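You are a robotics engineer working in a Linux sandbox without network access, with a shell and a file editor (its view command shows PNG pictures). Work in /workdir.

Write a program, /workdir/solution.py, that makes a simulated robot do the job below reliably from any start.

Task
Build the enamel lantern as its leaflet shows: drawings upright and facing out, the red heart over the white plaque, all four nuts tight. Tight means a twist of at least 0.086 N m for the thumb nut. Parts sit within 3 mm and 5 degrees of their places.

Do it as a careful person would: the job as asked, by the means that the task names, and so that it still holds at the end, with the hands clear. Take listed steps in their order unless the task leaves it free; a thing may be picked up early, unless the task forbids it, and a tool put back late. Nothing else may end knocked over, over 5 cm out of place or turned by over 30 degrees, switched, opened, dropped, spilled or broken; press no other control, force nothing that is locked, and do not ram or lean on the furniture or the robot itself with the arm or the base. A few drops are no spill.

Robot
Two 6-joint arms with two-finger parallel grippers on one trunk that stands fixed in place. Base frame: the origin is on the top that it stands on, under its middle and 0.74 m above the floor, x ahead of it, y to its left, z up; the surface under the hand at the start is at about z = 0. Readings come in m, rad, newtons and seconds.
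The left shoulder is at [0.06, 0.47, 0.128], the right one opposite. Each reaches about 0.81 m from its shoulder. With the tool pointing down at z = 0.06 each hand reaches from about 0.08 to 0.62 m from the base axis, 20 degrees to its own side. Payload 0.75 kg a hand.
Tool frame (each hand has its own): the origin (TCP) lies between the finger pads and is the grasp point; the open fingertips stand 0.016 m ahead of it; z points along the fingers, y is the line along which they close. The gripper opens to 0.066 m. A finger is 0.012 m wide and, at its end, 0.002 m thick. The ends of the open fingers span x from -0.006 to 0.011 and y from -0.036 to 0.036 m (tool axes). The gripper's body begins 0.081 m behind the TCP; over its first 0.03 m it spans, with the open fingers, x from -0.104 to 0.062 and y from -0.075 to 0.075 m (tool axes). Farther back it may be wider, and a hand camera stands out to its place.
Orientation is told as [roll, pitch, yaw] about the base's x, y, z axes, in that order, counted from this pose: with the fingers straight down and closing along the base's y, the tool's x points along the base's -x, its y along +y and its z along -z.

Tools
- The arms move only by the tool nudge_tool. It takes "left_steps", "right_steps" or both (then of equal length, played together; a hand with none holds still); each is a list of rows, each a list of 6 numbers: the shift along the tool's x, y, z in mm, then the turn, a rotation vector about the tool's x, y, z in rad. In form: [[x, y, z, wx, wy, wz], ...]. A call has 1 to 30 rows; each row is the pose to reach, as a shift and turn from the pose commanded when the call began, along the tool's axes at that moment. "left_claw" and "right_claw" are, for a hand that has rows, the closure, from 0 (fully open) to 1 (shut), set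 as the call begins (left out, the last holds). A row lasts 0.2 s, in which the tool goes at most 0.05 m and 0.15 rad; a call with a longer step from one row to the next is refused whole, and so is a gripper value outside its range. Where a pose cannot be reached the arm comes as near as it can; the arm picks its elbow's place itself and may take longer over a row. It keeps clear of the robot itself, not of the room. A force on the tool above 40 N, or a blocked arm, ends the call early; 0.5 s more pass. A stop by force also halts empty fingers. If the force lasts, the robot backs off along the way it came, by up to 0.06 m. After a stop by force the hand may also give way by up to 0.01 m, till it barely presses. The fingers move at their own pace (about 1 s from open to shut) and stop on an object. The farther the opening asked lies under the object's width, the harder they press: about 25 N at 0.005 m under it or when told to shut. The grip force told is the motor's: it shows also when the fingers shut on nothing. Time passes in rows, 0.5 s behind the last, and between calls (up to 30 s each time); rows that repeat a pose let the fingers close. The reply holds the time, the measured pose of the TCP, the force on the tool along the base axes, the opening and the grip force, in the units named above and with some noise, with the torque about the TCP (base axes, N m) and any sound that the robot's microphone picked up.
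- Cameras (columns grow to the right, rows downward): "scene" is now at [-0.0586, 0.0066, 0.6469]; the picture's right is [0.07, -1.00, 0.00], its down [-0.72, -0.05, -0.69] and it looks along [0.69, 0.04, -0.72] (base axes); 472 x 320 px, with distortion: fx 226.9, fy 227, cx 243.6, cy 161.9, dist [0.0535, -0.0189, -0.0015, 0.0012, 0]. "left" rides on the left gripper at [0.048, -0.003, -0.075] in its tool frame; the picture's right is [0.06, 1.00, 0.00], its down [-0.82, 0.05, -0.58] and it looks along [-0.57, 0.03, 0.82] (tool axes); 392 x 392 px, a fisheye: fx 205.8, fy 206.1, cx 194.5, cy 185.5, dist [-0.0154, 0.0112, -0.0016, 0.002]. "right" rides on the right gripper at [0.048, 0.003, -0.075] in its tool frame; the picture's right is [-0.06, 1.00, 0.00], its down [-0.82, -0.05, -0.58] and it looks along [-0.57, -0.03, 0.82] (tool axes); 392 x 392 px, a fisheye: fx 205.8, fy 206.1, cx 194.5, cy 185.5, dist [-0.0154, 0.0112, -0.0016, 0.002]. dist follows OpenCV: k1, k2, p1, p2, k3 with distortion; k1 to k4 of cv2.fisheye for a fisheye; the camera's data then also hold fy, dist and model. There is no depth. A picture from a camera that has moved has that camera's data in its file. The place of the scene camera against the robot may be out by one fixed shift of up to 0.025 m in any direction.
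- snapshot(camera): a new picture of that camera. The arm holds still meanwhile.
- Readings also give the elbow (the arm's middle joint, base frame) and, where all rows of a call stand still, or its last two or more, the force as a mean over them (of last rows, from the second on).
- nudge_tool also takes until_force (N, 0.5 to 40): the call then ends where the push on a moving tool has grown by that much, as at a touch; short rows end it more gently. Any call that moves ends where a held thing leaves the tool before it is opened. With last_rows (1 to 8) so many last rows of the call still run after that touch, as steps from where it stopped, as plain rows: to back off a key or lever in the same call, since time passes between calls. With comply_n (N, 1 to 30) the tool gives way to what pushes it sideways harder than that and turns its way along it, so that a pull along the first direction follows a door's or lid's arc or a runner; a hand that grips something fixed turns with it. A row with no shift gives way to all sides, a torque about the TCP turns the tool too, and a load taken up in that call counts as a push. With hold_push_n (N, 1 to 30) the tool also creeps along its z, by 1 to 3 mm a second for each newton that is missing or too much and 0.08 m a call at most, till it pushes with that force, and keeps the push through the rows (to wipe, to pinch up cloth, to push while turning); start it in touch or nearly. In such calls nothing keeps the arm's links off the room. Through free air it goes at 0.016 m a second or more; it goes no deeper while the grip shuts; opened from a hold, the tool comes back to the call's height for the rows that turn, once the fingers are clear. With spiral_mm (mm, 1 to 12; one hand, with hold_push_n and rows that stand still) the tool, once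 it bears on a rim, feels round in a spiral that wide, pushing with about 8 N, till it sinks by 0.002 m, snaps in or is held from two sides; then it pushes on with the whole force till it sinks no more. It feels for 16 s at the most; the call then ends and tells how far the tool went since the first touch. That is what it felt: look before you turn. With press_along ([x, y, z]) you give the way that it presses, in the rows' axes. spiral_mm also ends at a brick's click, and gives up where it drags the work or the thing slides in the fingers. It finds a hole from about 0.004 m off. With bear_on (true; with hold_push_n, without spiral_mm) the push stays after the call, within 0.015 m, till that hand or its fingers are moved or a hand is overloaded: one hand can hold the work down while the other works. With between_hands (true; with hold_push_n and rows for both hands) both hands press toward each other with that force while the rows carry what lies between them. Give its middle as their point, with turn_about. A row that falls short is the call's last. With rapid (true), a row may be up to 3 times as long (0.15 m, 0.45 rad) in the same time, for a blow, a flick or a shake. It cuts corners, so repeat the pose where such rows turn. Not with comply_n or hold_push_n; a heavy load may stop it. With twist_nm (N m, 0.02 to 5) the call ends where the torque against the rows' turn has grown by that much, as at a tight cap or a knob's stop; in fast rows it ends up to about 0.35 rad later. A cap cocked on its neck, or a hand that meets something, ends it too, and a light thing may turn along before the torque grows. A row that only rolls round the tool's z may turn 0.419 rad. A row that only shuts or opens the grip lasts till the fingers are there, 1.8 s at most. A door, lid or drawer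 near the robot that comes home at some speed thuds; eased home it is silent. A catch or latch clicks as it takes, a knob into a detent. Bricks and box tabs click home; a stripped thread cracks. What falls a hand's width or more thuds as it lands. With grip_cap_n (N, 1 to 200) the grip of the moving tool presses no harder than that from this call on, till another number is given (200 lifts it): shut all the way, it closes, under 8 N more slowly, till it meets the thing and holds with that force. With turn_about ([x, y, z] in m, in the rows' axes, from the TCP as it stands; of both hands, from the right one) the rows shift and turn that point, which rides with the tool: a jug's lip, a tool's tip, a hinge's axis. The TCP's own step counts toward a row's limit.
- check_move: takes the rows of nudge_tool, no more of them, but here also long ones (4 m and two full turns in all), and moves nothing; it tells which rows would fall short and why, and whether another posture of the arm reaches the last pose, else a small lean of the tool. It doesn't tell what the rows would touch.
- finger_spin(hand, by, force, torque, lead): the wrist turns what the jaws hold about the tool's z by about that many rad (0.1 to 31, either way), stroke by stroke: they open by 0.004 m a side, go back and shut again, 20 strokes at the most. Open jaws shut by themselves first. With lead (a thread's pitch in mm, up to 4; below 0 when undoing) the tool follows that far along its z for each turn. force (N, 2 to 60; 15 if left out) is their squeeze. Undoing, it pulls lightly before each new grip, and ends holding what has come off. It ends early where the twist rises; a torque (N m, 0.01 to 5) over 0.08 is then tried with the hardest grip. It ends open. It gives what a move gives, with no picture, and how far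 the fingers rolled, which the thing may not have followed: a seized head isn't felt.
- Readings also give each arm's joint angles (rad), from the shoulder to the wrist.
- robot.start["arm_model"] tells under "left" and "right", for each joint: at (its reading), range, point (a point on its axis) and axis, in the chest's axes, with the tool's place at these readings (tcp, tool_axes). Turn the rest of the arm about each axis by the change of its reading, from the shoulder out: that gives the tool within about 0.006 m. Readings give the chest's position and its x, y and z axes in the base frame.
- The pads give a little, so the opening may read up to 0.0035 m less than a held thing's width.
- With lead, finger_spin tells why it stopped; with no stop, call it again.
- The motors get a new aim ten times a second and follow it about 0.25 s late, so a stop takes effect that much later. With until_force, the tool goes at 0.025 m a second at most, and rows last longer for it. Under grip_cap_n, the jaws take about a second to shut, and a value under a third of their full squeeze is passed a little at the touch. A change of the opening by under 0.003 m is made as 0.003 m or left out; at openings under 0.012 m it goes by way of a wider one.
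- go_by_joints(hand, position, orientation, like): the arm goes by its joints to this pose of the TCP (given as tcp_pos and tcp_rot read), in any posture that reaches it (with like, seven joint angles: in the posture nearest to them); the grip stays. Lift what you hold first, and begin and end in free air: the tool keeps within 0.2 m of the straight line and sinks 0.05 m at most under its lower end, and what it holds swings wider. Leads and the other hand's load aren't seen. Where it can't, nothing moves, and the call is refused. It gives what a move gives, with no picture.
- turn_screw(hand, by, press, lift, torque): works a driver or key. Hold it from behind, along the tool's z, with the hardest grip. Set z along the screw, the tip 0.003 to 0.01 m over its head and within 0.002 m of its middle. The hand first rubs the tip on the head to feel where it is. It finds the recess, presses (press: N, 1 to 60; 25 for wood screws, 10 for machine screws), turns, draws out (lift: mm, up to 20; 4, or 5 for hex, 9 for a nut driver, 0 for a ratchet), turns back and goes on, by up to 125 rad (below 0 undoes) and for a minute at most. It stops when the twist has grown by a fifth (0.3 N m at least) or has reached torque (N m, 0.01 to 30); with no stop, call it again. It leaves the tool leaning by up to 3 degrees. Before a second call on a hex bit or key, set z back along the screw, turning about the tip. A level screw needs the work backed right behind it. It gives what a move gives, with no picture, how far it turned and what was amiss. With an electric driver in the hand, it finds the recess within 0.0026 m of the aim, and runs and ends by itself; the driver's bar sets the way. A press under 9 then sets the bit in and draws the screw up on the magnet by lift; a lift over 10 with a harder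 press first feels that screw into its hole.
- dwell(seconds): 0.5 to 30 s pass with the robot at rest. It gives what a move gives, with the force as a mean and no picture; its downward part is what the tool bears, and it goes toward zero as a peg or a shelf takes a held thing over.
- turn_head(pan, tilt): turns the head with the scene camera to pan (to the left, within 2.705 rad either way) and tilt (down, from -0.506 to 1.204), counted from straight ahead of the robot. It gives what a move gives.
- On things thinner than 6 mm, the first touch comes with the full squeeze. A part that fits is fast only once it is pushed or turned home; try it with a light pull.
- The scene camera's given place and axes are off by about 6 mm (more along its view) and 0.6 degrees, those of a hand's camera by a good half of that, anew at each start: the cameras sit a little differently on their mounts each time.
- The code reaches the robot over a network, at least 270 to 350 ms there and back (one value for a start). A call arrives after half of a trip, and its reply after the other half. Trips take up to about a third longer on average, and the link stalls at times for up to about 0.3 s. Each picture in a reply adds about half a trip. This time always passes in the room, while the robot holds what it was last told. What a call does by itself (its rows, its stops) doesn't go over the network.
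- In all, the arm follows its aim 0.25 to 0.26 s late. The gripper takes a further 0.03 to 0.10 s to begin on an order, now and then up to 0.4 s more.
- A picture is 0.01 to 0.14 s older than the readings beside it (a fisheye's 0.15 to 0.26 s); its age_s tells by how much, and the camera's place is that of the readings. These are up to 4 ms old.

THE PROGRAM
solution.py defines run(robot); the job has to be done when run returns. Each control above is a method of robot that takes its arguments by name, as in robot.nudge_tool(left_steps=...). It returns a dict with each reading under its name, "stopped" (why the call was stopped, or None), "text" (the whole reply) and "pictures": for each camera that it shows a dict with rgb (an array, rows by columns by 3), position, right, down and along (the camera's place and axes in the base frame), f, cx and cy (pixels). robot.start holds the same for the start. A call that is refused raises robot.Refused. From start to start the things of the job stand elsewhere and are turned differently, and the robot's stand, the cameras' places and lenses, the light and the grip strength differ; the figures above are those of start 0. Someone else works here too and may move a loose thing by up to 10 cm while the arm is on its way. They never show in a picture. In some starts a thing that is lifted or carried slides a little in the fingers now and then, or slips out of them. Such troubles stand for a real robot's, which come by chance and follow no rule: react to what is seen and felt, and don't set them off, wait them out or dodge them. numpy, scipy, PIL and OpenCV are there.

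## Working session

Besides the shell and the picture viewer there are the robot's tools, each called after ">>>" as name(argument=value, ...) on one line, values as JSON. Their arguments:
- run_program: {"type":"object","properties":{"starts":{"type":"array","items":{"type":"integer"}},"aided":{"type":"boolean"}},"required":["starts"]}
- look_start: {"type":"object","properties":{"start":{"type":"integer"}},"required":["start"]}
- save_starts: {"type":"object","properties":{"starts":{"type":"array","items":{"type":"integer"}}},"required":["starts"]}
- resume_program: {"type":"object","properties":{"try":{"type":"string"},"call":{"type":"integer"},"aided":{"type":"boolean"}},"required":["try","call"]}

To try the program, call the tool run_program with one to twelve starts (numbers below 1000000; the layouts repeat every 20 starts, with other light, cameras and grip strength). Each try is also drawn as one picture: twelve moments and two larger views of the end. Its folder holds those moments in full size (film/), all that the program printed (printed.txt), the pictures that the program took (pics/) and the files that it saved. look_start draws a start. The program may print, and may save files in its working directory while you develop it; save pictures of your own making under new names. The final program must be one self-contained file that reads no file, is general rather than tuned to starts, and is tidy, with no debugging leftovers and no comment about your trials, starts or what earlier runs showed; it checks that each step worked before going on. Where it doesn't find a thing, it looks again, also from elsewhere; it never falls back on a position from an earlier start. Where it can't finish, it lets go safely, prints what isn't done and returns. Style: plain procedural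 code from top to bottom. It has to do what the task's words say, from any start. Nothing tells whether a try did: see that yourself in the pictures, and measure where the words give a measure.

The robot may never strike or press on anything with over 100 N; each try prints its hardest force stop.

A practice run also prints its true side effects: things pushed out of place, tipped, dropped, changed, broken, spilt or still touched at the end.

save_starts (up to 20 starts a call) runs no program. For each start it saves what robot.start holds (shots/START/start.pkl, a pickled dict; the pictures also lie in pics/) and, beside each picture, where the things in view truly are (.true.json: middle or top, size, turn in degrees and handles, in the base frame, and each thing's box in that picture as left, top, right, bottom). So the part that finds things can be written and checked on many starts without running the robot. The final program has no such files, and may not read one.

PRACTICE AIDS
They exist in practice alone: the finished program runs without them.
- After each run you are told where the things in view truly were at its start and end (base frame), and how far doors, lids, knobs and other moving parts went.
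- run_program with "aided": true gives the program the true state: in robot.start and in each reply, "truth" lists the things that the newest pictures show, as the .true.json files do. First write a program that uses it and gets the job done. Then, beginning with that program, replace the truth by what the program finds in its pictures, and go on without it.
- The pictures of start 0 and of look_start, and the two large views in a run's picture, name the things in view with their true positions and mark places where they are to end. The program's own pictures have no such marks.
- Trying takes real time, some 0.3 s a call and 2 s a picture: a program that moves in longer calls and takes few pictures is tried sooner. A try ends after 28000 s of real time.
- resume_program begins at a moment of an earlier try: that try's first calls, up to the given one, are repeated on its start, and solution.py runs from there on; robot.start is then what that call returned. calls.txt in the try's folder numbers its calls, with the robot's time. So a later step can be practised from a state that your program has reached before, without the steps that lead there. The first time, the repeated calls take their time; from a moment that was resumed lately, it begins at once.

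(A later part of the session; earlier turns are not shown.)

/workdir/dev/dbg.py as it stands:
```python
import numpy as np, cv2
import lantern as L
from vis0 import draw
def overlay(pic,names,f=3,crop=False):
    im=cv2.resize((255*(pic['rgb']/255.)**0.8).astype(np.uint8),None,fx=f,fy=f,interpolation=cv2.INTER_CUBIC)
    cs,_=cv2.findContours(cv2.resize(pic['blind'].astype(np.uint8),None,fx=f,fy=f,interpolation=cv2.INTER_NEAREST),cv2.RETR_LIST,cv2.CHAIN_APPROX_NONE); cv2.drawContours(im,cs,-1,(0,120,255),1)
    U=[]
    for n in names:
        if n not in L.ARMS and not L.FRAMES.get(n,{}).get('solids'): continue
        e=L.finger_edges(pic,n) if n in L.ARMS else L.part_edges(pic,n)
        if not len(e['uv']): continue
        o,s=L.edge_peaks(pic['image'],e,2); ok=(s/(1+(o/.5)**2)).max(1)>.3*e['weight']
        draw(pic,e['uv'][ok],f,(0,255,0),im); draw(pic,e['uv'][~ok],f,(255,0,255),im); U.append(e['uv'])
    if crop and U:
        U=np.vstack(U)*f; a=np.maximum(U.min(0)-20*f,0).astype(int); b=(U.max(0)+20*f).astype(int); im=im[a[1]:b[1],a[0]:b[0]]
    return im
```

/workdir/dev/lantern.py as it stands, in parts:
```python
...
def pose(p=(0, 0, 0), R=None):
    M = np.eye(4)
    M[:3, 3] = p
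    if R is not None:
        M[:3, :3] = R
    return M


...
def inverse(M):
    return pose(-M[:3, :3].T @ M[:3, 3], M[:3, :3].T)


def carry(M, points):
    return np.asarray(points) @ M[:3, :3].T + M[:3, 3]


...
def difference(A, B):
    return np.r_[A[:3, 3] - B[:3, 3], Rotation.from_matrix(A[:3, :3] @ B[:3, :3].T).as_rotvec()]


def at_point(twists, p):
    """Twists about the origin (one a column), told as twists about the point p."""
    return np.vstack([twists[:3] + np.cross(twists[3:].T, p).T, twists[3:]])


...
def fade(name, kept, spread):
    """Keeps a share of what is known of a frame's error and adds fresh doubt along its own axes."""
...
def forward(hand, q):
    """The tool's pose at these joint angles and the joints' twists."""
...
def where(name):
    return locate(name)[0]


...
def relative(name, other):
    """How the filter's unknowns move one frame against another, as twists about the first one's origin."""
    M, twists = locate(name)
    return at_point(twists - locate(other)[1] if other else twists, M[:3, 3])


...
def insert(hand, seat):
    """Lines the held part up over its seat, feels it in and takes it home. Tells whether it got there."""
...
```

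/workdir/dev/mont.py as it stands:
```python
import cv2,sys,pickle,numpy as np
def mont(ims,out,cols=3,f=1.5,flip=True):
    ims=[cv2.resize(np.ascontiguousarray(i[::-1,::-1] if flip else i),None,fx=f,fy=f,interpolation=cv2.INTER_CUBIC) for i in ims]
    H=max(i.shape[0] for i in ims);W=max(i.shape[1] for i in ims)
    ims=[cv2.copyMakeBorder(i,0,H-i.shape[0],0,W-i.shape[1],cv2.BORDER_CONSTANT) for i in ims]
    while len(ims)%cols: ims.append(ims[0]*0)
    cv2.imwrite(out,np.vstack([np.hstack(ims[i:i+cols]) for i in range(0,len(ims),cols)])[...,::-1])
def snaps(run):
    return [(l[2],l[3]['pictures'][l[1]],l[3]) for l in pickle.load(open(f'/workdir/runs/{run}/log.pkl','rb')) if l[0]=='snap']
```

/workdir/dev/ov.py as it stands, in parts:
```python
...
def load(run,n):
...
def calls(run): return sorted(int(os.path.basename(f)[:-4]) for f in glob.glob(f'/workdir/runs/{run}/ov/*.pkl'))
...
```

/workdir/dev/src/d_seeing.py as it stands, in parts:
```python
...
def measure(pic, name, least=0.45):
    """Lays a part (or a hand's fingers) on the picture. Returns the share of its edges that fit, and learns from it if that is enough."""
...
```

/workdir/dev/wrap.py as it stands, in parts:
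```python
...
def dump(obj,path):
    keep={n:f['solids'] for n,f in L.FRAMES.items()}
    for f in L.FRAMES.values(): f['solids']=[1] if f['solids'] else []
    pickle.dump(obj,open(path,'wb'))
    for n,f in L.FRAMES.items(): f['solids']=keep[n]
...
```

```bash
cd /workdir; grep -c '!!' runs/009_start*/log.txt; cat > dev/arm2.py <<'E'
import sys; sys.path.insert(0,'/workdir/dev')
from ov import *; from lantern import *
np.set_printoptions(precision=1,suppress=True,linewidth=220)
out={}
for run in ('009_start2','009_start8'):
    D=[]
    for n in calls(run):
        pic,d=load(run,n)
        if d['names']!=['base']: continue
        h=d['cam']; STATE['cov']*=1e-6; fade(h+' lens',1,[1.5]*3+[10]*3); s=measure(pic,'base',0)
        H=relative(h+' lens','base'); C=H@STATE['cov']@H.T
        D.append(dict(h=h,n=n,s=s,rel=inverse(where('base'))@where(h+' lens'),C=C,q=ARMS[h]['q'],B=where('base'),mount=inverse(where(h))@where(h+' mount')))
    out[run]=(D,dict(ARMS)); print(run,np.array([x['s'] for x in D])*100); print(np.median([np.sqrt(np.diag(x['C'])) for x in D],0)*1000)
pickle.dump(out,open('tmp/arm2.pkl','wb'))
E
python dev/arm2.py; cat > dev/arm3.py <<'E'
import sys; sys.path.insert(0,'/workdir/dev')
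import pickle; from lantern import *
from scipy.optimize import least_squares
np.set_printoptions(precision=1,suppress=True,linewidth=220)
out=pickle.load(open('tmp/arm2.pkl','rb'))
def feats(h,q,mode):
    M,J=forward(h,q); g=at_point(J,M[:3,3])[2]; Mw=carry(M,[0,0,-.08]); gw=at_point(J,Mw)[2]; F=[np.eye(6)]; S=[15,15,20,40,35,30]
    F.append(np.diag(g)[:,1:3]); S+=[15,15]
    if 'w' in mode: F.append(np.diag(gw)[:,3:5]); S+=[150,150]
    if 's' in mode: F.append(np.diag(q-[1.1,.3,1.3,0,1.3,0])); S+=[15]*6
    if 'h' in mode: F+=[np.diag(np.sin(q)),np.diag(np.cos(q))]; S+=[15]*12
    if 'b' in mode: F.append(np.diag(np.tanh(gw/.01))[:,3:5]); S+=[15,15]
    return np.hstack(F),np.array(S)
for run,(D,A) in out.items():
  ARMS.update(A)
  for h in HANDS:
    X=[x for x in D if x['h']==h and x['s']>.5]; B=X[-1]['B']; m0=X[0]['mount']
    for mode in sys.argv[1].split(','):
        S=np.r_[feats(h,X[0]['q'],mode)[1],8,8,8,[8*('t' in mode)]*2,0,[1+3*('m' in mode)]*3,[4+20*('m' in mode)]*3]*MM; k=len(S)-12
        def err(p):
            p=p*S; E=[]
            for x in X:
                M=pose(p[k:k+3],rot(p[k+3:k+6]))@forward(h,x['q']+feats(h,x['q'],mode)[0]@p[:k])[0]@m0@pose(p[-6:-3],rot(p[-3:])); L_=B@x['rel']; E.append(difference(L_,M))
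            return np.array(E)
        W=[np.linalg.inv(np.linalg.cholesky(x['C']+np.diag((np.array([.2]*3+[1]*3)*MM)**2))) for x in X]
        r=least_squares(lambda p:np.r_[np.concatenate([w@e for w,e in zip(W,err(p))]),p],np.zeros(len(S)),loss='soft_l1'); E=err(r.x)*1000
        print(run,h,mode,'cost %.0f'%r.cost,'rms',E.std(0),'p',r.x*S*1000)
        if len(sys.argv)>2: print(np.c_[E,[x['q']*10 for x in X]][:18])
E
python dev/arm3.py -,w,b,s,h,t,m,wsmt
```

```text
runs/009_start2/log.txt:0
runs/009_start8/log.txt:0
009_start2 [72.7 74.5 74.3 70.4 74.7 67.5 77.4 74.9 74.  74.6 75.2 76.9 66.6 69.3 66.4 75.7 75.4 77.7 72.3 67.8 67.4 64.2 64.6 65.8 71.1 71.3 71.9 73.3 75.3 75.  76.1 73.  73.3 75.5 74.1 76.4 74.2 73.2 72.3 77.7 77.8 77.7 82.8
 82.  82.7 81.8 82.6 84.5 83.9 78.1 79.3 82.3 80.2 81.4 80.  77.3 77.1 78.5 76.2 75.2 69.  67.1 68.1 82.8 82.9 82.8 65.  67.8 67.2 67.8 68.4 67.5 80.2 82.3 82.3 83.3 80.2 83.3 79.7 78.  77.5 73.7 72.4 73. ]
[0.6 0.6 0.7 3.  2.8 2.1]
009_start8 [57.5 58.7 58.6 74.1 71.2 69.6 69.5 68.3 68.6 72.3 72.  71.3 66.5 62.7 65.3 70.4 70.2 72.  73.5 71.8 73.2 64.1 63.6 59.2 68.8 68.7 71.  70.3 71.4 70.4 72.7 70.8 70.9 73.8 72.  74.1 73.2 71.2 71.8 72.6 72.4 72.7 74.6
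 75.2 77.7 80.3 77.4 78.  79.7 75.  77.1 78.  76.9 76.9 72.9 72.7 72.3 76.6 72.4 73.  68.2 62.3 61.6 75.5 80.2 79.5 60.8 60.7 61.6 60.5 61.5 62.5 76.3 75.8 78.7 79.9 77.3 78.7 70.9 74.  75.1 68.2 68.8 69.1]
[0.7 0.6 0.7 3.1 2.8 2.2]
009_start2 left - cost 57 rms [0.3 0.4 0.4 2.1 1.6 1.2] p [  9.7  -0.8   1.9 -49.8   9.5 -65.2   3.3  -5.5   3.    0.5   1.2  -0.   -0.   -0.    0.6   0.5  -0.1   1.3  -4.3  -2.3]
009_start2 left w cost 56 rms [0.3 0.4 0.4 2.1 1.5 1.2] p [  9.7  -2.    2.  -49.2   9.7 -65.3   1.7  -7.6 -21.8   2.3   3.1   0.4   1.5   0.   -0.   -0.    0.6   0.3   0.1   0.7  -3.9  -2.1]
009_start2 left b cost 56 rms [0.3 0.4 0.4 2.2 1.5 1.2] p [  9.7  -2.4   1.5 -49.3  10.  -65.3   1.1  -8.5  -0.7   0.5   3.1   0.3   1.    0.   -0.    0.    0.6   0.6  -0.1   1.1  -4.2  -2.2]
009_start2 left s cost 53 rms [0.3 0.3 0.3 1.9 1.5 1.3] p [  9.7   2.7  -0.8 -48.6  10.  -65.6   1.    0.5  -2.9   0.5   2.9  -2.3   0.3  -0.2   2.7   1.5   2.4  -0.    0.    0.    0.5   0.1   0.2   0.9  -3.6  -1.9]
009_start2 left h cost 52 rms [0.3 0.3 0.3 1.8 1.4 1.2] p [ 10.4  -0.7   1.8 -46.8  14.5 -64.    1.8   0.6  -1.8   1.3  -0.8  -3.5  -5.1   0.9   2.2   3.   -2.7  -1.7  -1.   -1.6   3.    1.4   2.6  -0.    0.   -0.    0.4   0.    0.3   0.7  -3.6  -1.8]
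009_start2 left t cost 47 rms [0.2 0.3 0.3 1.7 1.3 1.3] p [  9.9  -3.6  -1.5 -51.3  10.4 -66.    3.9 -11.6   2.    0.8   1.1   2.2   6.6   0.    0.2   0.4   0.    1.4  -1.7  -0.7]
009_start2 left m cost 56 rms [0.3 0.4 0.4 2.2 1.6 1.2] p [  9.5  -0.9   2.  -49.9   9.6 -50.3   3.4  -5.    2.8   0.4   1.   -0.   -0.    0.    1.4   0.6  -0.1   1.4 -13.2   9.9]
009_start2 left wsmt cost 45 rms [0.2 0.3 0.3 1.6 1.4 1.2] p [  9.8  -2.3  -2.  -50.8  11.5 -49.9   1.7  -4.8  40.   12.6  -0.7   0.3   1.6  -4.3  -1.   -0.1   2.    1.2   1.3   1.7   5.8  -0.    1.    0.4   0.1   1.8 -11.1  12.4]
009_start2 right - cost 66 rms [0.6 0.3 0.5 2.2 1.9 1.5] p [  8.2  -1.5   5.9 -10.4 -33.8 109.4  -9.4  -6.8  -0.8   2.2   0.7   0.   -0.    0.    0.4   0.1   0.1  -1.9  -1.3  -0.6]
009_start2 right w cost 65 rms [0.6 0.3 0.5 2.2 2.  1.4] p [  8.3  -0.9   6.  -10.5 -33.6 109.5  -7.9  -5.5  10.9   3.9  -0.8   2.2   0.3  -0.   -0.   -0.    0.4   0.3  -0.2  -1.6  -1.3  -0.6]
009_start2 right b cost 65 rms [0.5 0.3 0.5 2.2 1.7 1.5] p [  8.5  -0.3   7.  -10.4 -34.  109.7  -7.2  -2.9  -0.2  -0.5  -0.8   2.1   1.    0.   -0.   -0.    0.4  -0.1   0.2  -2.1  -1.4  -0.6]
009_start2 right s cost 63 rms [0.5 0.3 0.6 2.3 1.8 1.3] p [  8.7   3.8   5.1 -10.4 -34.8 109.9  -5.4   0.5  -2.4  -0.7   1.1   1.5   0.    0.3  -1.    1.2   1.3  -0.   -0.   -0.    0.4   0.1  -0.   -1.8  -1.4  -0.7]
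009_start2 right h cost 60 rms [0.5 0.3 0.6 2.  1.6 1.4] p [  2.5  -6.1   7.2  -6.6 -38.  109.6  -3.3  -2.4   4.8   0.9  -3.7   1.4   3.8  -0.    5.   11.4  -1.   -4.6   1.2   0.7  -1.2   1.2   1.3   0.    0.   -0.    0.3   0.    0.1  -1.8  -1.1  -0.4]
009_start2 right t cost 30 rms [0.3 0.3 0.4 1.4 1.4 0.9] p [ 10.    3.3   6.7  -7.8 -33.5 112.1  -8.3   0.2   1.4   1.4  -0.1   0.2  -9.2   0.    0.    0.2  -0.   -0.9   1.4   1.7]
009_start2 right m cost 65 rms [0.6 0.3 0.5 2.2 1.9 1.5] p [  8.3  -1.4   5.8 -10.4 -33.8  91.4  -9.3  -6.9  -0.8   2.2   0.8  -0.    0.    0.    1.3   0.1   0.1  -1.8 -11.8  14.1]
009_start2 right wsmt cost 28 rms [0.3 0.3 0.4 1.4 1.4 0.9] p [ 10.    7.9   3.3  -7.7 -34.   93.1  -3.9  -1.9 -14.   -1.7  -1.7   1.    1.4   1.5   1.1   0.1   1.1   0.7   0.4  -0.2  -9.1  -0.    1.    0.    0.2  -1.1  -9.6  17.1]
009_start8 left - cost 40 rms [0.2 0.3 0.4 2.2 1.2 1. ] p [ 16.9  -2.8  -4.2 -51.6 -14.8   2.8  -6.5  -1.2  -2.4  -0.    0.5  -0.   -0.   -0.    0.5   0.4  -0.4   1.5  -2.5  -2.3]
009_start8 left w cost 39 rms [0.2 0.3 0.5 2.2 1.2 1. ] p [ 17.1  -3.5  -3.6 -51.  -14.7   3.1  -7.2  -1.4 -18.4  -3.9  -2.2  -0.1   0.8  -0.    0.    0.    0.5   0.2  -0.2   1.1  -2.3  -2.2]
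009_start8 left b cost 39 rms [0.2 0.3 0.5 2.2 1.2 1. ] p [ 16.8  -2.6  -4.4 -51.1 -14.8   2.8  -6.3  -2.3  -0.7  -0.   -2.4  -0.    0.6   0.    0.    0.    0.5   0.4  -0.3   1.3  -2.5  -2.3]
009_start8 left s cost 38 rms [0.2 0.3 0.4 2.1 1.2 1. ] p [ 17.    1.9  -7.9 -50.5 -13.7   2.8  -1.1  -3.6  -2.1   1.6   1.4  -2.4  -0.   -0.7  -2.4   0.5   1.    0.    0.    0.    0.4   0.2  -0.2   1.2  -2.   -1.9]
009_start8 left h cost 37 rms [0.2 0.3 0.4 2.1 1.2 1. ] p [ 12.7  -0.2  -3.1 -50.6 -15.7   2.9  -3.5  -2.    2.9   0.6  -3.2  -2.7   1.1  -0.8   4.2   0.6  -1.5  -0.    1.    0.1  -2.3   0.5   1.3   0.    0.    0.    0.4   0.   -0.1   1.1  -2.1  -1.9]
009_start8 left t cost 33 rms [0.2 0.3 0.4 1.8 1.2 1. ] p [ 17.2  -4.8  -8.  -53.  -14.3   2.8  -6.2  -8.6  -3.2   0.4   0.6   1.7   5.2  -0.    0.2   0.3  -0.2   1.5  -0.9  -0.9]
009_start8 left m cost 39 rms [0.2 0.3 0.4 2.2 1.2 1. ] p [ 16.8  -3.1  -3.8 -51.6 -14.7   1.4  -6.7  -0.3  -2.5  -0.1   0.3   0.   -0.    0.    0.5   0.5  -0.5   1.6  -1.8  -3.5]
009_start8 left wsmt cost 31 rms [0.2 0.3 0.4 1.8 1.2 0.9] p [ 17.1  -1.6 -10.2 -53.  -13.4   1.6  -2.2  -5.7  60.4  -8.4  -1.6   0.6   0.4  -5.6  -0.3  -0.6  -3.4   0.8   0.    2.4   5.4  -0.    0.1   0.3  -0.4   1.7  -0.2  -1.7]
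009_start8 right - cost 36 rms [0.4 0.4 0.5 1.5 1.3 1.4] p [-2.5 -5.3 -6.6 14.3  3.4 12.7 -8.5  0.8  1.2  0.9 -0.2  0.   0.   0.  -0.2  0.4 -0.2  0.5  1.8  1.8]
009_start8 right w cost 34 rms [0.4 0.4 0.5 1.4 1.2 1.4] p [ -2.6  -5.3  -4.3  14.5   2.6  12.5  -8.8   5.7 -16.4 -22.8   1.2   0.9   0.6   0.   -0.    0.   -0.2  -0.    0.1   0.    1.8   1.8]
009_start8 right b cost 36 rms [0.4 0.4 0.5 1.5 1.3 1.4] p [-2.6 -5.7 -6.9 14.3  3.4 12.6 -9.1 -0.3 -0.   0.1  1.2  1.  -0.2  0.   0.  -0.  -0.2  0.4 -0.3  0.5  1.9  1.8]
009_start8 right s cost 34 rms [0.4 0.4 0.5 1.5 1.2 1.3] p [-2.5 -1.5 -9.  14.4  3.2 12.6 -1.4 -6.4 -0.9  1.4 -0.6 -1.7 -0.6 -0.5  1.2  0.8  0.4 -0.  -0.   0.  -0.2  0.1  0.   0.1  1.8  1.8]
009_start8 right h cost 33 rms [0.4 0.4 0.5 1.4 1.2 1.3] p [  2.3   2.7 -10.3  13.4   3.5  13.2  -0.5  -5.   -4.6   1.6   1.2  -2.    0.   -0.6  -1.7  -4.7   0.3   1.4   0.9  -1.    1.3   0.8   0.2  -0.   -0.    0.   -0.2   0.1   0.1   0.2   1.7   1.7]
009_start8 right t cost 22 rms [0.3 0.3 0.4 1.2 1.2 1. ] p [-3.7 -8.2 -7.  13.   3.  11.1 -7.9 -3.3 -0.1  1.2  0.2 -1.1  5.6  0.  -0.   0.1 -0.1 -0.4  0.3  0.5]
009_start8 right m cost 35 rms [0.4 0.4 0.5 1.5 1.3 1.4] p [-2.6 -5.6 -6.3 14.3  3.4  7.9 -8.8  1.5  1.2  1.  -0.3 -0.  -0.   0.  -0.   0.4 -0.3  0.5 -0.8  5.7]
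009_start8 right wsmt cost 21 rms [0.3 0.3 0.3 1.2 1.1 1. ] p [ -3.5  -3.7  -8.   13.    2.4   7.2  -3.2  -2.6   8.2 -15.8  -1.4   0.3  -0.1  -1.9   0.1  -0.4  -0.2   0.9   1.1  -0.2   5.2  -0.    0.2  -0.1   0.1  -0.6  -2.    3.7]
```

```bash
cd /workdir; ls; ls dev dev/src runs; wc -l dev/src/*.py; cat dev/build.sh; cat dev/wrap.py
```

```text
dev
log.txt
pics
runs
shots
solution.py
start0
tmp
dev:
__pycache__
arm1.py
arm2.py
arm3.py
build.sh
col1.py
core.py
dbg.py
fing1.py
fing2.py
fing3.py
fitshape.py
fric1.py
fric2.py
fric3.py
geo1.py
geo2.py
geo3.py
geo4.py
kin.py
lantern.py
lib0.py
mont.py
ov.py
ovc.py
rep4.py
src
t_f2.py
t_find.py
t_m.py
t_plan.py
t_sag.py
t_tone.py
vis0.py
wrap.py

dev/src:
a_geometry.py
b_kit.py
c_filter.py
d_seeing.py
e_arms.py
f_survey.py
g_handling.py
z_run.py

runs:
002_start1
003_start0
004_start0
005_start1
005_start4
005_start9
006_start1
006_start4
007_start0
007_start9
008_start9
009_start2
009_start8
  218 dev/src/a_geometry.py
   70 dev/src/b_kit.py
  101 dev/src/c_filter.py
  216 dev/src/d_seeing.py
  189 dev/src/e_arms.py
   30 dev/src/f_survey.py
  155 dev/src/g_handling.py
    3 dev/src/z_run.py
  982 total
#!/bin/bash
cd /workdir/dev; first=1; : > lantern.py
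for f in src/*.py; do [ $first = 1 ] || printf '\n\n' >> lantern.py; first=0; cat $f >> lantern.py; done
"""dev wrapper: logging, overlays, checkpoints"""
import sys,os,pickle,time,copy,glob,traceback
sys.path.insert(0,'/workdir/dev')
import numpy as np, cv2
import lantern as L
import dbg
np.set_printoptions(precision=1,suppress=True,linewidth=220)
NM={'base':'lantern base','frame':'top frame','post':'grooved post','cup':'candle cup','light':'tea light','nut':'thumb nut','dome':'copper dome','red':'red heart panel','blue':'blue flower panel','green':'green leaf panel','yellow':'yellow star panel'}
G=dict(n=0,t=0,truth=None,pic=None,depth=0)
LOG=open('log.txt','w',buffering=1)
def log(*a): print('[%d %.0fs]'%(G['n'],G['t']),*a,file=LOG)
L.log=log
class Proxy:
    def __init__(s,r): s._r=r; s.start=r.start; s.Refused=r.Refused
    def __getattr__(s,k):
        f=getattr(s._r,k)
        def g(**kw):
            flush(); r=f(**kw); G['n']+=1; G['t']=r.get('time_s',G['t'])
            if 'truth' in r: G['truth']=r['truth']
            x=[(a,r[a]) for a in r if 'reach' in a or 'sound' in a or 'heard' in a or 'left the' in a]
            if r.get('stopped') or x: log('!!',k,r.get('stopped'),x)
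            if k not in('nudge_tool','snapshot'): log(k,kw,'\n'+'\n'.join(l for l in r['text'].split('\n') if not any(w in l for w in('chest','elbow','joint angles','head pan'))))
            return r
        return g
def state(): return dict(S={k:v for k,v in L.STATE.items() if k!='robot'},F=L.FRAMES,A=L.ARMS,n=G['n'])
def restore(d,robot=None):
    L.STATE.clear(); L.STATE.update(d['S'],robot=robot); L.FRAMES.clear(); L.FRAMES.update(d['F']); L.ARMS.clear(); L.ARMS.update(d['A']); G['n']=d['n']
    for n,f in L.FRAMES.items():
        if f['solids']: f['solids']=L.SHAPES[L.kind(n)]
def dump(obj,path):
    keep={n:f['solids'] for n,f in L.FRAMES.items()}
    for f in L.FRAMES.values(): f['solids']=[1] if f['solids'] else []
    pickle.dump(obj,open(path,'wb'))
    for n,f in L.FRAMES.items(): f['solids']=keep[n]
def flush():
    if G['pic'] is None: return
    pic,cam,sc=G['pic']; G['pic']=None
    log('pic',cam,' '.join('%s=%.2f'%(n.replace(' ',''),v) for n,v in sc.items()))
    os.makedirs('ov',exist_ok=True); dump(dict(state(),cam=cam,pic=dict({k:v for k,v in pic.items() if k not in('image','blind','rgb')},png=cv2.imencode('.png',pic['rgb'])[1]),names=list(sc)),'ov/%03d.pkl'%G['n'])
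def truth_err(names):
    out=[]; B=L.where('base')
    for n in names:
        if not L.known(n) or not G['truth']: continue
        p=L.where(n)[:3,3]; c=[t for t in G['truth'] if t['name']==NM[L.kind(n)]]
        if c:
            t=min(c,key=lambda t:L.norm(p[:2]-t['centre'][:2])); out.append('%s%s'%(n.replace(' ',''),np.r_[p[:2]-t['centre'][:2],p[2]-t['foot_top_z'][0]]*1000))
    return ' '.join(out)
_pic,_measure,_follow=L.picture,L.measure,L.follow
def picture(cam):
    p=_pic(cam); G['pic']=(p,cam,{}); return p
def measure(pic,name,*a,**k):
    s=_measure(pic,name,*a,**k)
    if G['pic'] and s>0: G['pic'][2][name]=s
    return s
def follow(hand,path,**k):
    goal=L.forward(hand,path[-1])[0]; r=_follow(hand,path,**k); a=L.ARMS[hand]; who=sys._getframe(1).f_code.co_name
    log(who,hand[0],len(path),'at',L.where(hand)[:3,3]*1000,'miss',L.difference(L.forward(hand,a['q'])[0],goal)[:3]*1000,'dq',(a['q']-path[-1])*1000,'F',np.array(L.STATE['reading'][hand+'_wrist_force']),'op %.1f'%(a['opening']*1000))
    return r
L.picture,L.measure,L.follow=picture,measure,follow
def checkpoint(tag):
    flush(); log('CHECKPOINT',tag); dump(dict(state(),tag=tag,t=G['t']),'ck_%s.pkl'%tag.replace(' ',''))
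def begin(robot,resume=None):
    r=Proxy(robot); G['truth']=robot.start.get('truth')
    if resume and robot.start.get('time_s',1)>0.01: restore(pickle.load(open('/workdir/runs/'+resume,'rb')),r)
    else: L.set_up(r)
    return r
```

```bash
cd /workdir; cat dev/src/a_geometry.py dev/src/b_kit.py
```

```text
"""Builds the enamel lantern as its leaflet shows.

Poses are 4 x 4 matrices in the base frame, in metres; shapes and spreads are written in mm and mrad.
One Kalman filter holds the errors of both arms, of the cameras' mounts and of every part's pose. It is fed by
laying the parts' known outlines on the edges in the pictures.
"""
import cv2
import numpy as np
from scipy.linalg import block_diag
from scipy.spatial.transform import Rotation

MM = 0.001
HANDS = ("left", "right")
RANDOM = np.random.default_rng(0)
STATE = {}
FRAMES = {}
ARMS = {}


# ---------------------------------------------------------------- poses and cameras

def rot(w):
    return cv2.Rodrigues(np.asarray(w, float))[0]


def pose(p=(0, 0, 0), R=None):
    M = np.eye(4)
    M[:3, 3] = p
    if R is not None:
        M[:3, :3] = R
    return M


def upright(x, y, z, yaw=0.0):
    return pose((x, y, z), rot((0, 0, yaw)))


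def heading(M):
    return np.arctan2(M[1, 0], M[0, 0])


def wrapped(angle):
    return (angle + np.pi) % (2 * np.pi) - np.pi


def inverse(M):
    return pose(-M[:3, :3].T @ M[:3, 3], M[:3, :3].T)


def carry(M, points):
    return np.asarray(points) @ M[:3, :3].T + M[:3, 3]


def shifted(M, twist):
    return pose(M[:3, 3] + twist[:3], rot(twist[3:]) @ M[:3, :3])


def raised(M, height):
    return pose((0, 0, height)) @ M


def difference(A, B):
    return np.r_[A[:3, 3] - B[:3, 3], Rotation.from_matrix(A[:3, :3] @ B[:3, :3].T).as_rotvec()]


def at_point(twists, p):
    """Twists about the origin (one a column), told as twists about the point p."""
    return np.vstack([twists[:3] + np.cross(twists[3:].T, p).T, twists[3:]])


def norm(v):
    return np.linalg.norm(v, axis=-1)


def unit(v):
    return v / (norm(v)[..., None] + 1e-12)


def from_axes(position, axes):
    u, _, v = np.linalg.svd(np.array(axes).T)
    return pose(position, u @ v)


def project(pic, P):
    x, y, z = P[..., 0], P[..., 1], P[..., 2]
    k = pic["dist"]
    if pic["model"] == "fisheye":
        r = np.hypot(x, y) + 1e-12
        t = np.arctan2(r, z)
        q = np.minimum(t, 1.5) ** 2
        s = t * (1 + q * (k[0] + q * (k[1] + q * (k[2] + q * k[3])))) / r
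        a, b = x * s, y * s
    else:
        x, y = x / np.maximum(z, 1e-3), y / np.maximum(z, 1e-3)
        q = np.minimum(x * x + y * y, 2.5)
        s = 1 + q * (k[0] + q * (k[1] + q * k[4]))
        a = x * s + 2 * k[2] * x * y + k[3] * (q + 2 * x * x)
        b = y * s + k[2] * (q + 2 * y * y) + 2 * k[3] * x * y
    return np.stack([pic["f"] * a + pic["cx"], pic["fy"] * b + pic["cy"]], -1)


def rays(pic, uv):
    a = (np.asarray(uv, float).reshape(-1, 2) - [pic["cx"], pic["cy"]]) / [pic["f"], pic["fy"]]
    k = pic["dist"]
    if pic["model"] != "fisheye":
        a = cv2.undistortPoints(a[:, None], np.eye(3), np.array(k))[:, 0]
        return unit(np.c_[a, np.ones(len(a))])
    t = d = norm(a)
    for _ in range(4):
        q = t * t
        t = d / (1 + q * (k[0] + q * (k[1] + q * (k[2] + q * k[3]))))
    return np.c_[unit(a) * np.sin(t)[:, None], np.cos(t)]


# ---------------------------------------------------------------- solids

def line(a, b, step):
    """Points along a line, each with the line's direction."""
    a, b = np.array(a, float), np.array(b, float)
    n = max(1, int(norm(b - a) / step + 0.37))
    return np.c_[a + np.outer((np.arange(n) + 0.5) / n, b - a), np.tile(unit(b - a), (n, 1))]


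def ring(x, y, z, r, step):
    a = np.linspace(0, 2 * np.pi, max(8, int(2 * np.pi * r / step)), endpoint=False)
    return np.c_[x + r * np.cos(a), y + r * np.sin(a), z + 0 * a, -np.sin(a), np.cos(a), 0 * a]


def block(x, y, half_x, half_y, z0, z1, colour, cuts=(), step=3.0):
    lo, hi = np.array([x - half_x, y - half_y, z0]) * MM, np.array([x + half_x, y + half_y, z1]) * MM
    corners = [np.where([i & 1, i & 2, i & 4], hi, lo) for i in range(8)]
    edges = [line(corners[i], corners[i | b], step * MM) for i in range(8) for b in (1, 2, 4) if not i & b]
    return dict(middle=(lo + hi) / 2, half=(hi - lo) / 2, round=None, colour=colour, cuts=cuts, edges=np.vstack(edges))


def drum(x, y, r, z0, z1, colour, cuts=(), step=2.0, cap=False):
    """An upright cylinder, or with cap the part of a ball that stands on the same circle and is as high."""
    rings = [ring(x * MM, y * MM, z * MM, r * MM, step * MM) for z in ([z0] if cap else [z0, z1])]
    radius = (r * r / (z1 - z0) + z1 - z0) / 2 if cap else r
    return dict(block(x, y, r, r, z0, z1, colour, cuts), step=step * MM, edges=np.vstack(rings),
                round=(np.array([x, y, z1 - radius if cap else z0]) * MM, radius * MM, np.array([1, 1, 1.0 * cap])))


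def span(solid, o, D, grow=0.0):
    """Where rays from o enter and leave a solid, and its normals there."""
    D = np.where(np.abs(D) < 1e-9, 1e-9, D)
    centre, half = (solid["middle"] - o) / D, (solid["half"] + grow) / np.abs(D)
    t0, t1 = (centre - half).max(1), (centre + half).min(1)
    n0, n1 = -np.sign(D) * (centre - half == t0[:, None]), np.sign(D) * (centre + half == t1[:, None])
    if solid["round"]:
        centre, r, w = solid["round"]
        q = o - centre
        a, b = (D * D) @ w + 1e-12, D @ (q * w)
        disc = b * b - a * (q * q @ w - r * r)
        root = np.sqrt(np.maximum(disc, 0))
        s0, s1 = np.where(disc > 0, (-b - root) / a, 9.0), np.where(disc > 0, (-b + root) / a, -9.0)
        n0 = np.where((s0 > t0)[:, None], unit((q + s0[:, None] * D) * w), n0)
        n1 = np.where((s1 < t1)[:, None], unit((q + s1[:, None] * D) * w), n1)
        t0, t1 = np.maximum(t0, s0), np.minimum(t1, s1)
    return t0, t1, n0, n1


def distance(solid, points):
    """About how far the points lie outside a solid."""
    d = np.abs(points - solid["middle"]) - solid["half"]
    if solid["round"]:
        centre, r, w = solid["round"]
        d[:, 0], d[:, 1] = -1, np.sqrt((points - centre) ** 2 @ w) - r
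    return norm(np.maximum(d, 0)) + np.minimum(d.max(1), 0)


def cast(poses, eye, D):
    """Depth, name of the part and expected colour along rays from the eye."""
    depth = np.where(D[:, 2] < -0.01, -eye[2] / np.minimum(D[:, 2], -0.01), 5.0)
    owner = np.full(len(D), "table", object)
    colour = np.tile(TABLE[1], (len(D), 1))
    for name, M in poses.items():
        o, local = carry(inverse(M), eye), D @ M[:3, :3]
        for solid in FRAMES[name]["solids"]:
            middle = solid["middle"] - o
            i = np.flatnonzero(middle @ middle - (local @ middle) ** 2 < solid["half"] @ solid["half"])
            if not len(i):
                continue
            t, end, normal, _ = span(solid, o, local[i])
            keep = (t < end) & (t > 0) & (t < depth[i])
            i, t, end, normal = i[keep], t[keep], end[keep], normal[keep]
            paint = np.tile(solid["colour"], (len(i), 1, 1))
            for cut in solid["cuts"] if len(i) else ():
                a, b, _, wall = span(cut, o, local[i], 2e-5)
                inside = (a <= t) & (t < b)
                t = np.where(inside, b, t)
                normal[inside], paint[inside] = -wall[inside], cut["colour"]
            keep = (t < end) & (t < depth[i])
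            i, up = i[keep], np.clip(normal[keep] @ M[2, :3], 0, 1)[:, None]
            depth[i], owner[i], colour[i] = t[keep], name, paint[keep, 0] * (1 - up) + paint[keep, 1] * up
    return depth, owner, colour


def outline(solids, o):
    """Points and directions of the edges of solids as seen from o."""
    edges = []
    for solid in solids:
        edges += [solid["edges"]] + [cut["edges"] for cut in solid["cuts"]]
        if not solid["round"]:
            continue
        centre, r, w = solid["round"]
        v = (o - centre) * w
        d = max(norm(v), 1.01 * r)
        if w[2]:
            limb = ring(0, 0, r * r / d, r * np.sqrt(1 - (r / d) ** 2), solid["step"])
            R = rot(unit(np.cross([0, 0, 1], v)) * np.arccos(v[2] / d))
            limb = np.c_[limb[:, :3] @ R.T + centre, limb[:, 3:] @ R.T]
            edges.append(limb[limb[:, 2] > solid["middle"][2] - solid["half"][2]])
        else:
            for a in np.arctan2(v[1], v[0]) + np.array([1, -1]) * np.arccos(r / d):
                foot = centre + r * np.array([np.cos(a), np.sin(a), 0])
                edges.append(line(foot, foot + solid["half"] * [0, 0, 2], solid["step"]))
    return np.vstack(edges)
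# ---------------------------------------------------------------- the kit and the hand

# Colours of an upright face and of a top face.
TABLE = np.array([[125.0, 90, 55], [185, 155, 115]])
WALNUT = np.array([[65.0, 42, 31], [105, 76, 68]])
SHADE = np.array([[25.0, 14, 8], [45, 28, 20]])
WAX = np.array([[165.0, 142, 112], [240, 238, 235]])
BRASS = np.array([[140.0, 100, 20]] * 2)
COPPER = np.array([[135.0, 65, 35]] * 2)
ENAMELS = dict(red=[125.0, 38, 22], yellow=[140.0, 110, 25], blue=[70.0, 85, 120], green=[60.0, 100, 45])

POSTS = ["post %d" % i for i in range(1, 5)]
NUTS = ["nut %d" % i for i in range(1, 5)]
PARTS = ["base", "frame", "dome", "light", "cup", "red", "blue", "green", "yellow", *POSTS, *NUTS]
ROUND = ("cup", "light", "nut", "dome")

PITCH = 41
CORNERS = [(PITCH, -PITCH), (-PITCH, -PITCH), (PITCH, PITCH), (-PITCH, PITCH)]
PLATE_TOP, POCKET_FLOOR, RECESS_FLOOR, ROD_TOP = 18, 14, 16, 102.5
POST_TOP = POCKET_FLOOR + 75
FRAME_TOP = POST_TOP + 8

SHAPES = dict(
    base=[block(0, 0, 58, 58, 4, PLATE_TOP, WALNUT,
                [block(x, y, 9.7, 9.7, POCKET_FLOOR, PLATE_TOP, 0.9 * WALNUT) for x, y in CORNERS]
                + [drum(0, 0, 22.7, RECESS_FLOOR, PLATE_TOP, 0.9 * WALNUT, step=3)])]
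    + [block(-58, 0, 0.5, 17, 6.5, 15.5, WAX)] + [drum(x, y, 2, POCKET_FLOOR, ROD_TOP, BRASS, step=4) for x, y in CORNERS],
    cup=[drum(0, 0, 21.5, 0, 10, BRASS)],
    light=[drum(0, 0, 19, 0, 18, WAX)],
    post=[block(0, 0, 9, 9, 0, 75, WALNUT, [drum(0, 0, 2.65, 0, 75, 0.5 * SHADE)]
                + [block(7.4 * x, 7.4 * y, 1.5 + 0.1 * abs(x), 1.5 + 0.1 * abs(y), 0, 75, SHADE, step=6)
                   for x, y in ((1, 0), (-1, 0), (0, 1), (0, -1))], step=2)],
    frame=[block(0, 0, 55, 55, 0, 8, WALNUT, [drum(0, 0, 30, 0, 8, 0.8 * WALNUT, step=3)]
                 + [drum(x, y, 2.9, 0, 8, SHADE) for x, y in CORNERS])],
    nut=[drum(0, 0, 10, 0.7, 12.8, BRASS, step=1.5), drum(0, 0, 10, 12.8, 16.5, BRASS, step=1.5, cap=True)],
    dome=[drum(0, 0, 33, 6, 8, COPPER), drum(0, 0, 33, 8, 20.5, COPPER, cap=True), drum(0, 0, 3, 20, 26, BRASS),
          drum(0, 0, 8, 26, 36, BRASS, step=1.5)],
    stand=[block(0, 0, 30, 115, -14, 0, TABLE)],
    rack=[block(0, 0, 48, 95, -4, 13, TABLE)],
    **{name: [block(0, 0, 1, 35, 0, 55, np.array([colour] * 2), step=2), block(0, 0, 1, 35, 55, 69, COPPER, step=2)]
       for name, colour in ENAMELS.items()})

# For finding a part: its usual height over the table; the height and radius of the patch that it makes in a picture;
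# how that patch differs from its surroundings in brightness, redness and yellowness.
LOOKS = dict(base=(6, 18, 55, (-0.35, 0.07, -0.05)), frame=(15, 8, 55, (-0.27, 0.1, -0.03)),
             post=(20, 38, 13, (-0.5, 0.07, 0.06)), cup=(6, 5, 21, (-0.34, 0.08, 0.4)),
             light=(6, 15, 19, (0.57, -0.14, -0.19)), nut=(4, 9, 11, (-0.11, 0.01, 0.2)),
             dome=(4, 12, 31, (-0.43, 0.25, 0.16)), red=(10, 30, 22, (-0.47, 0.26, 0.02)),
             blue=(10, 30, 22, (-0.26, -0.16, -0.24)), green=(10, 30, 22, (-0.14, -0.18, 0.04)),
             yellow=(10, 30, 22, (-0.04, -0.02, 0.21)))

# Edges of one finger that show against the room, and points that enclose it (tool axes, y from the pad outward).
FINGER_EDGES = [((0.7, 0, 15.9), (7.1, 0, 15.65)), ((-22.2, 5.75, -42.3), (-2.6, 0.35, 12.5)),
                ((9.2, 3.4, 11.9), (17.9, 22.7, -31.8))]
FINGER_PIECES = [[(-1.4, 0, 16), (9.3, 0, 16), (9, 2, 16), (-1.4, 2, 16), (-28, 7, -53), (-22, 8, -78), (20, 5.5, -40),
                  (21, 27, -42), (-28, 28, -53)],
                 [(20, 5.5, -39), (27.5, 5.5, -44), (27.5, 6.5, -53), (21, 8, -78), (20, 29, -39), (28, 29, -44),
                  (28, 29, -53), (21, 34, -78), (-22, 8, -78)]]

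# How a part is held: where the pads go (y, z on the part), its width, the squeeze, the tool's leans (the best first)
# and the part's symmetry; then how far above its seat it begins to engage, and its play there.
GRIPS = dict(cup=dict(at=(0, 9), width=43, squeeze=9, leans=(0, 0.15), turns=24, mouth=2, play=1.0),
             light=dict(at=(0, 15), width=38, squeeze=7, leans=(0, 0.15), turns=24, mouth=9, play=0.9),
             post=dict(at=(0, 65), width=18, squeeze=200, leans=(0.45, 0.6, 0.3, 0), turns=4, mouth=ROD_TOP - POCKET_FLOOR, play=0.6),
             frame=dict(at=(42.5, 5), width=25, squeeze=200, leans=(0, 0.2, 0.35), turns=4, mouth=ROD_TOP - POST_TOP, play=0.8),
             nut=dict(at=(0, 8), width=20, squeeze=200, leans=(0,), turns=24, mouth=ROD_TOP - FRAME_TOP, play=0.6),
             dome=dict(at=(0, 32), width=16, squeeze=200, leans=(0, 0.2, 0.4), turns=24, mouth=6, play=1.0),
             **{name: dict(at=(0, 61), width=2, squeeze=200, leans=(0.4, 0.2, 0, -0.2, -0.4), turns=1, mouth=POST_TOP - PLATE_TOP, play=0.5)
                for name in ENAMELS})
PADS = np.array([1.5, 0, 11]) * MM
```

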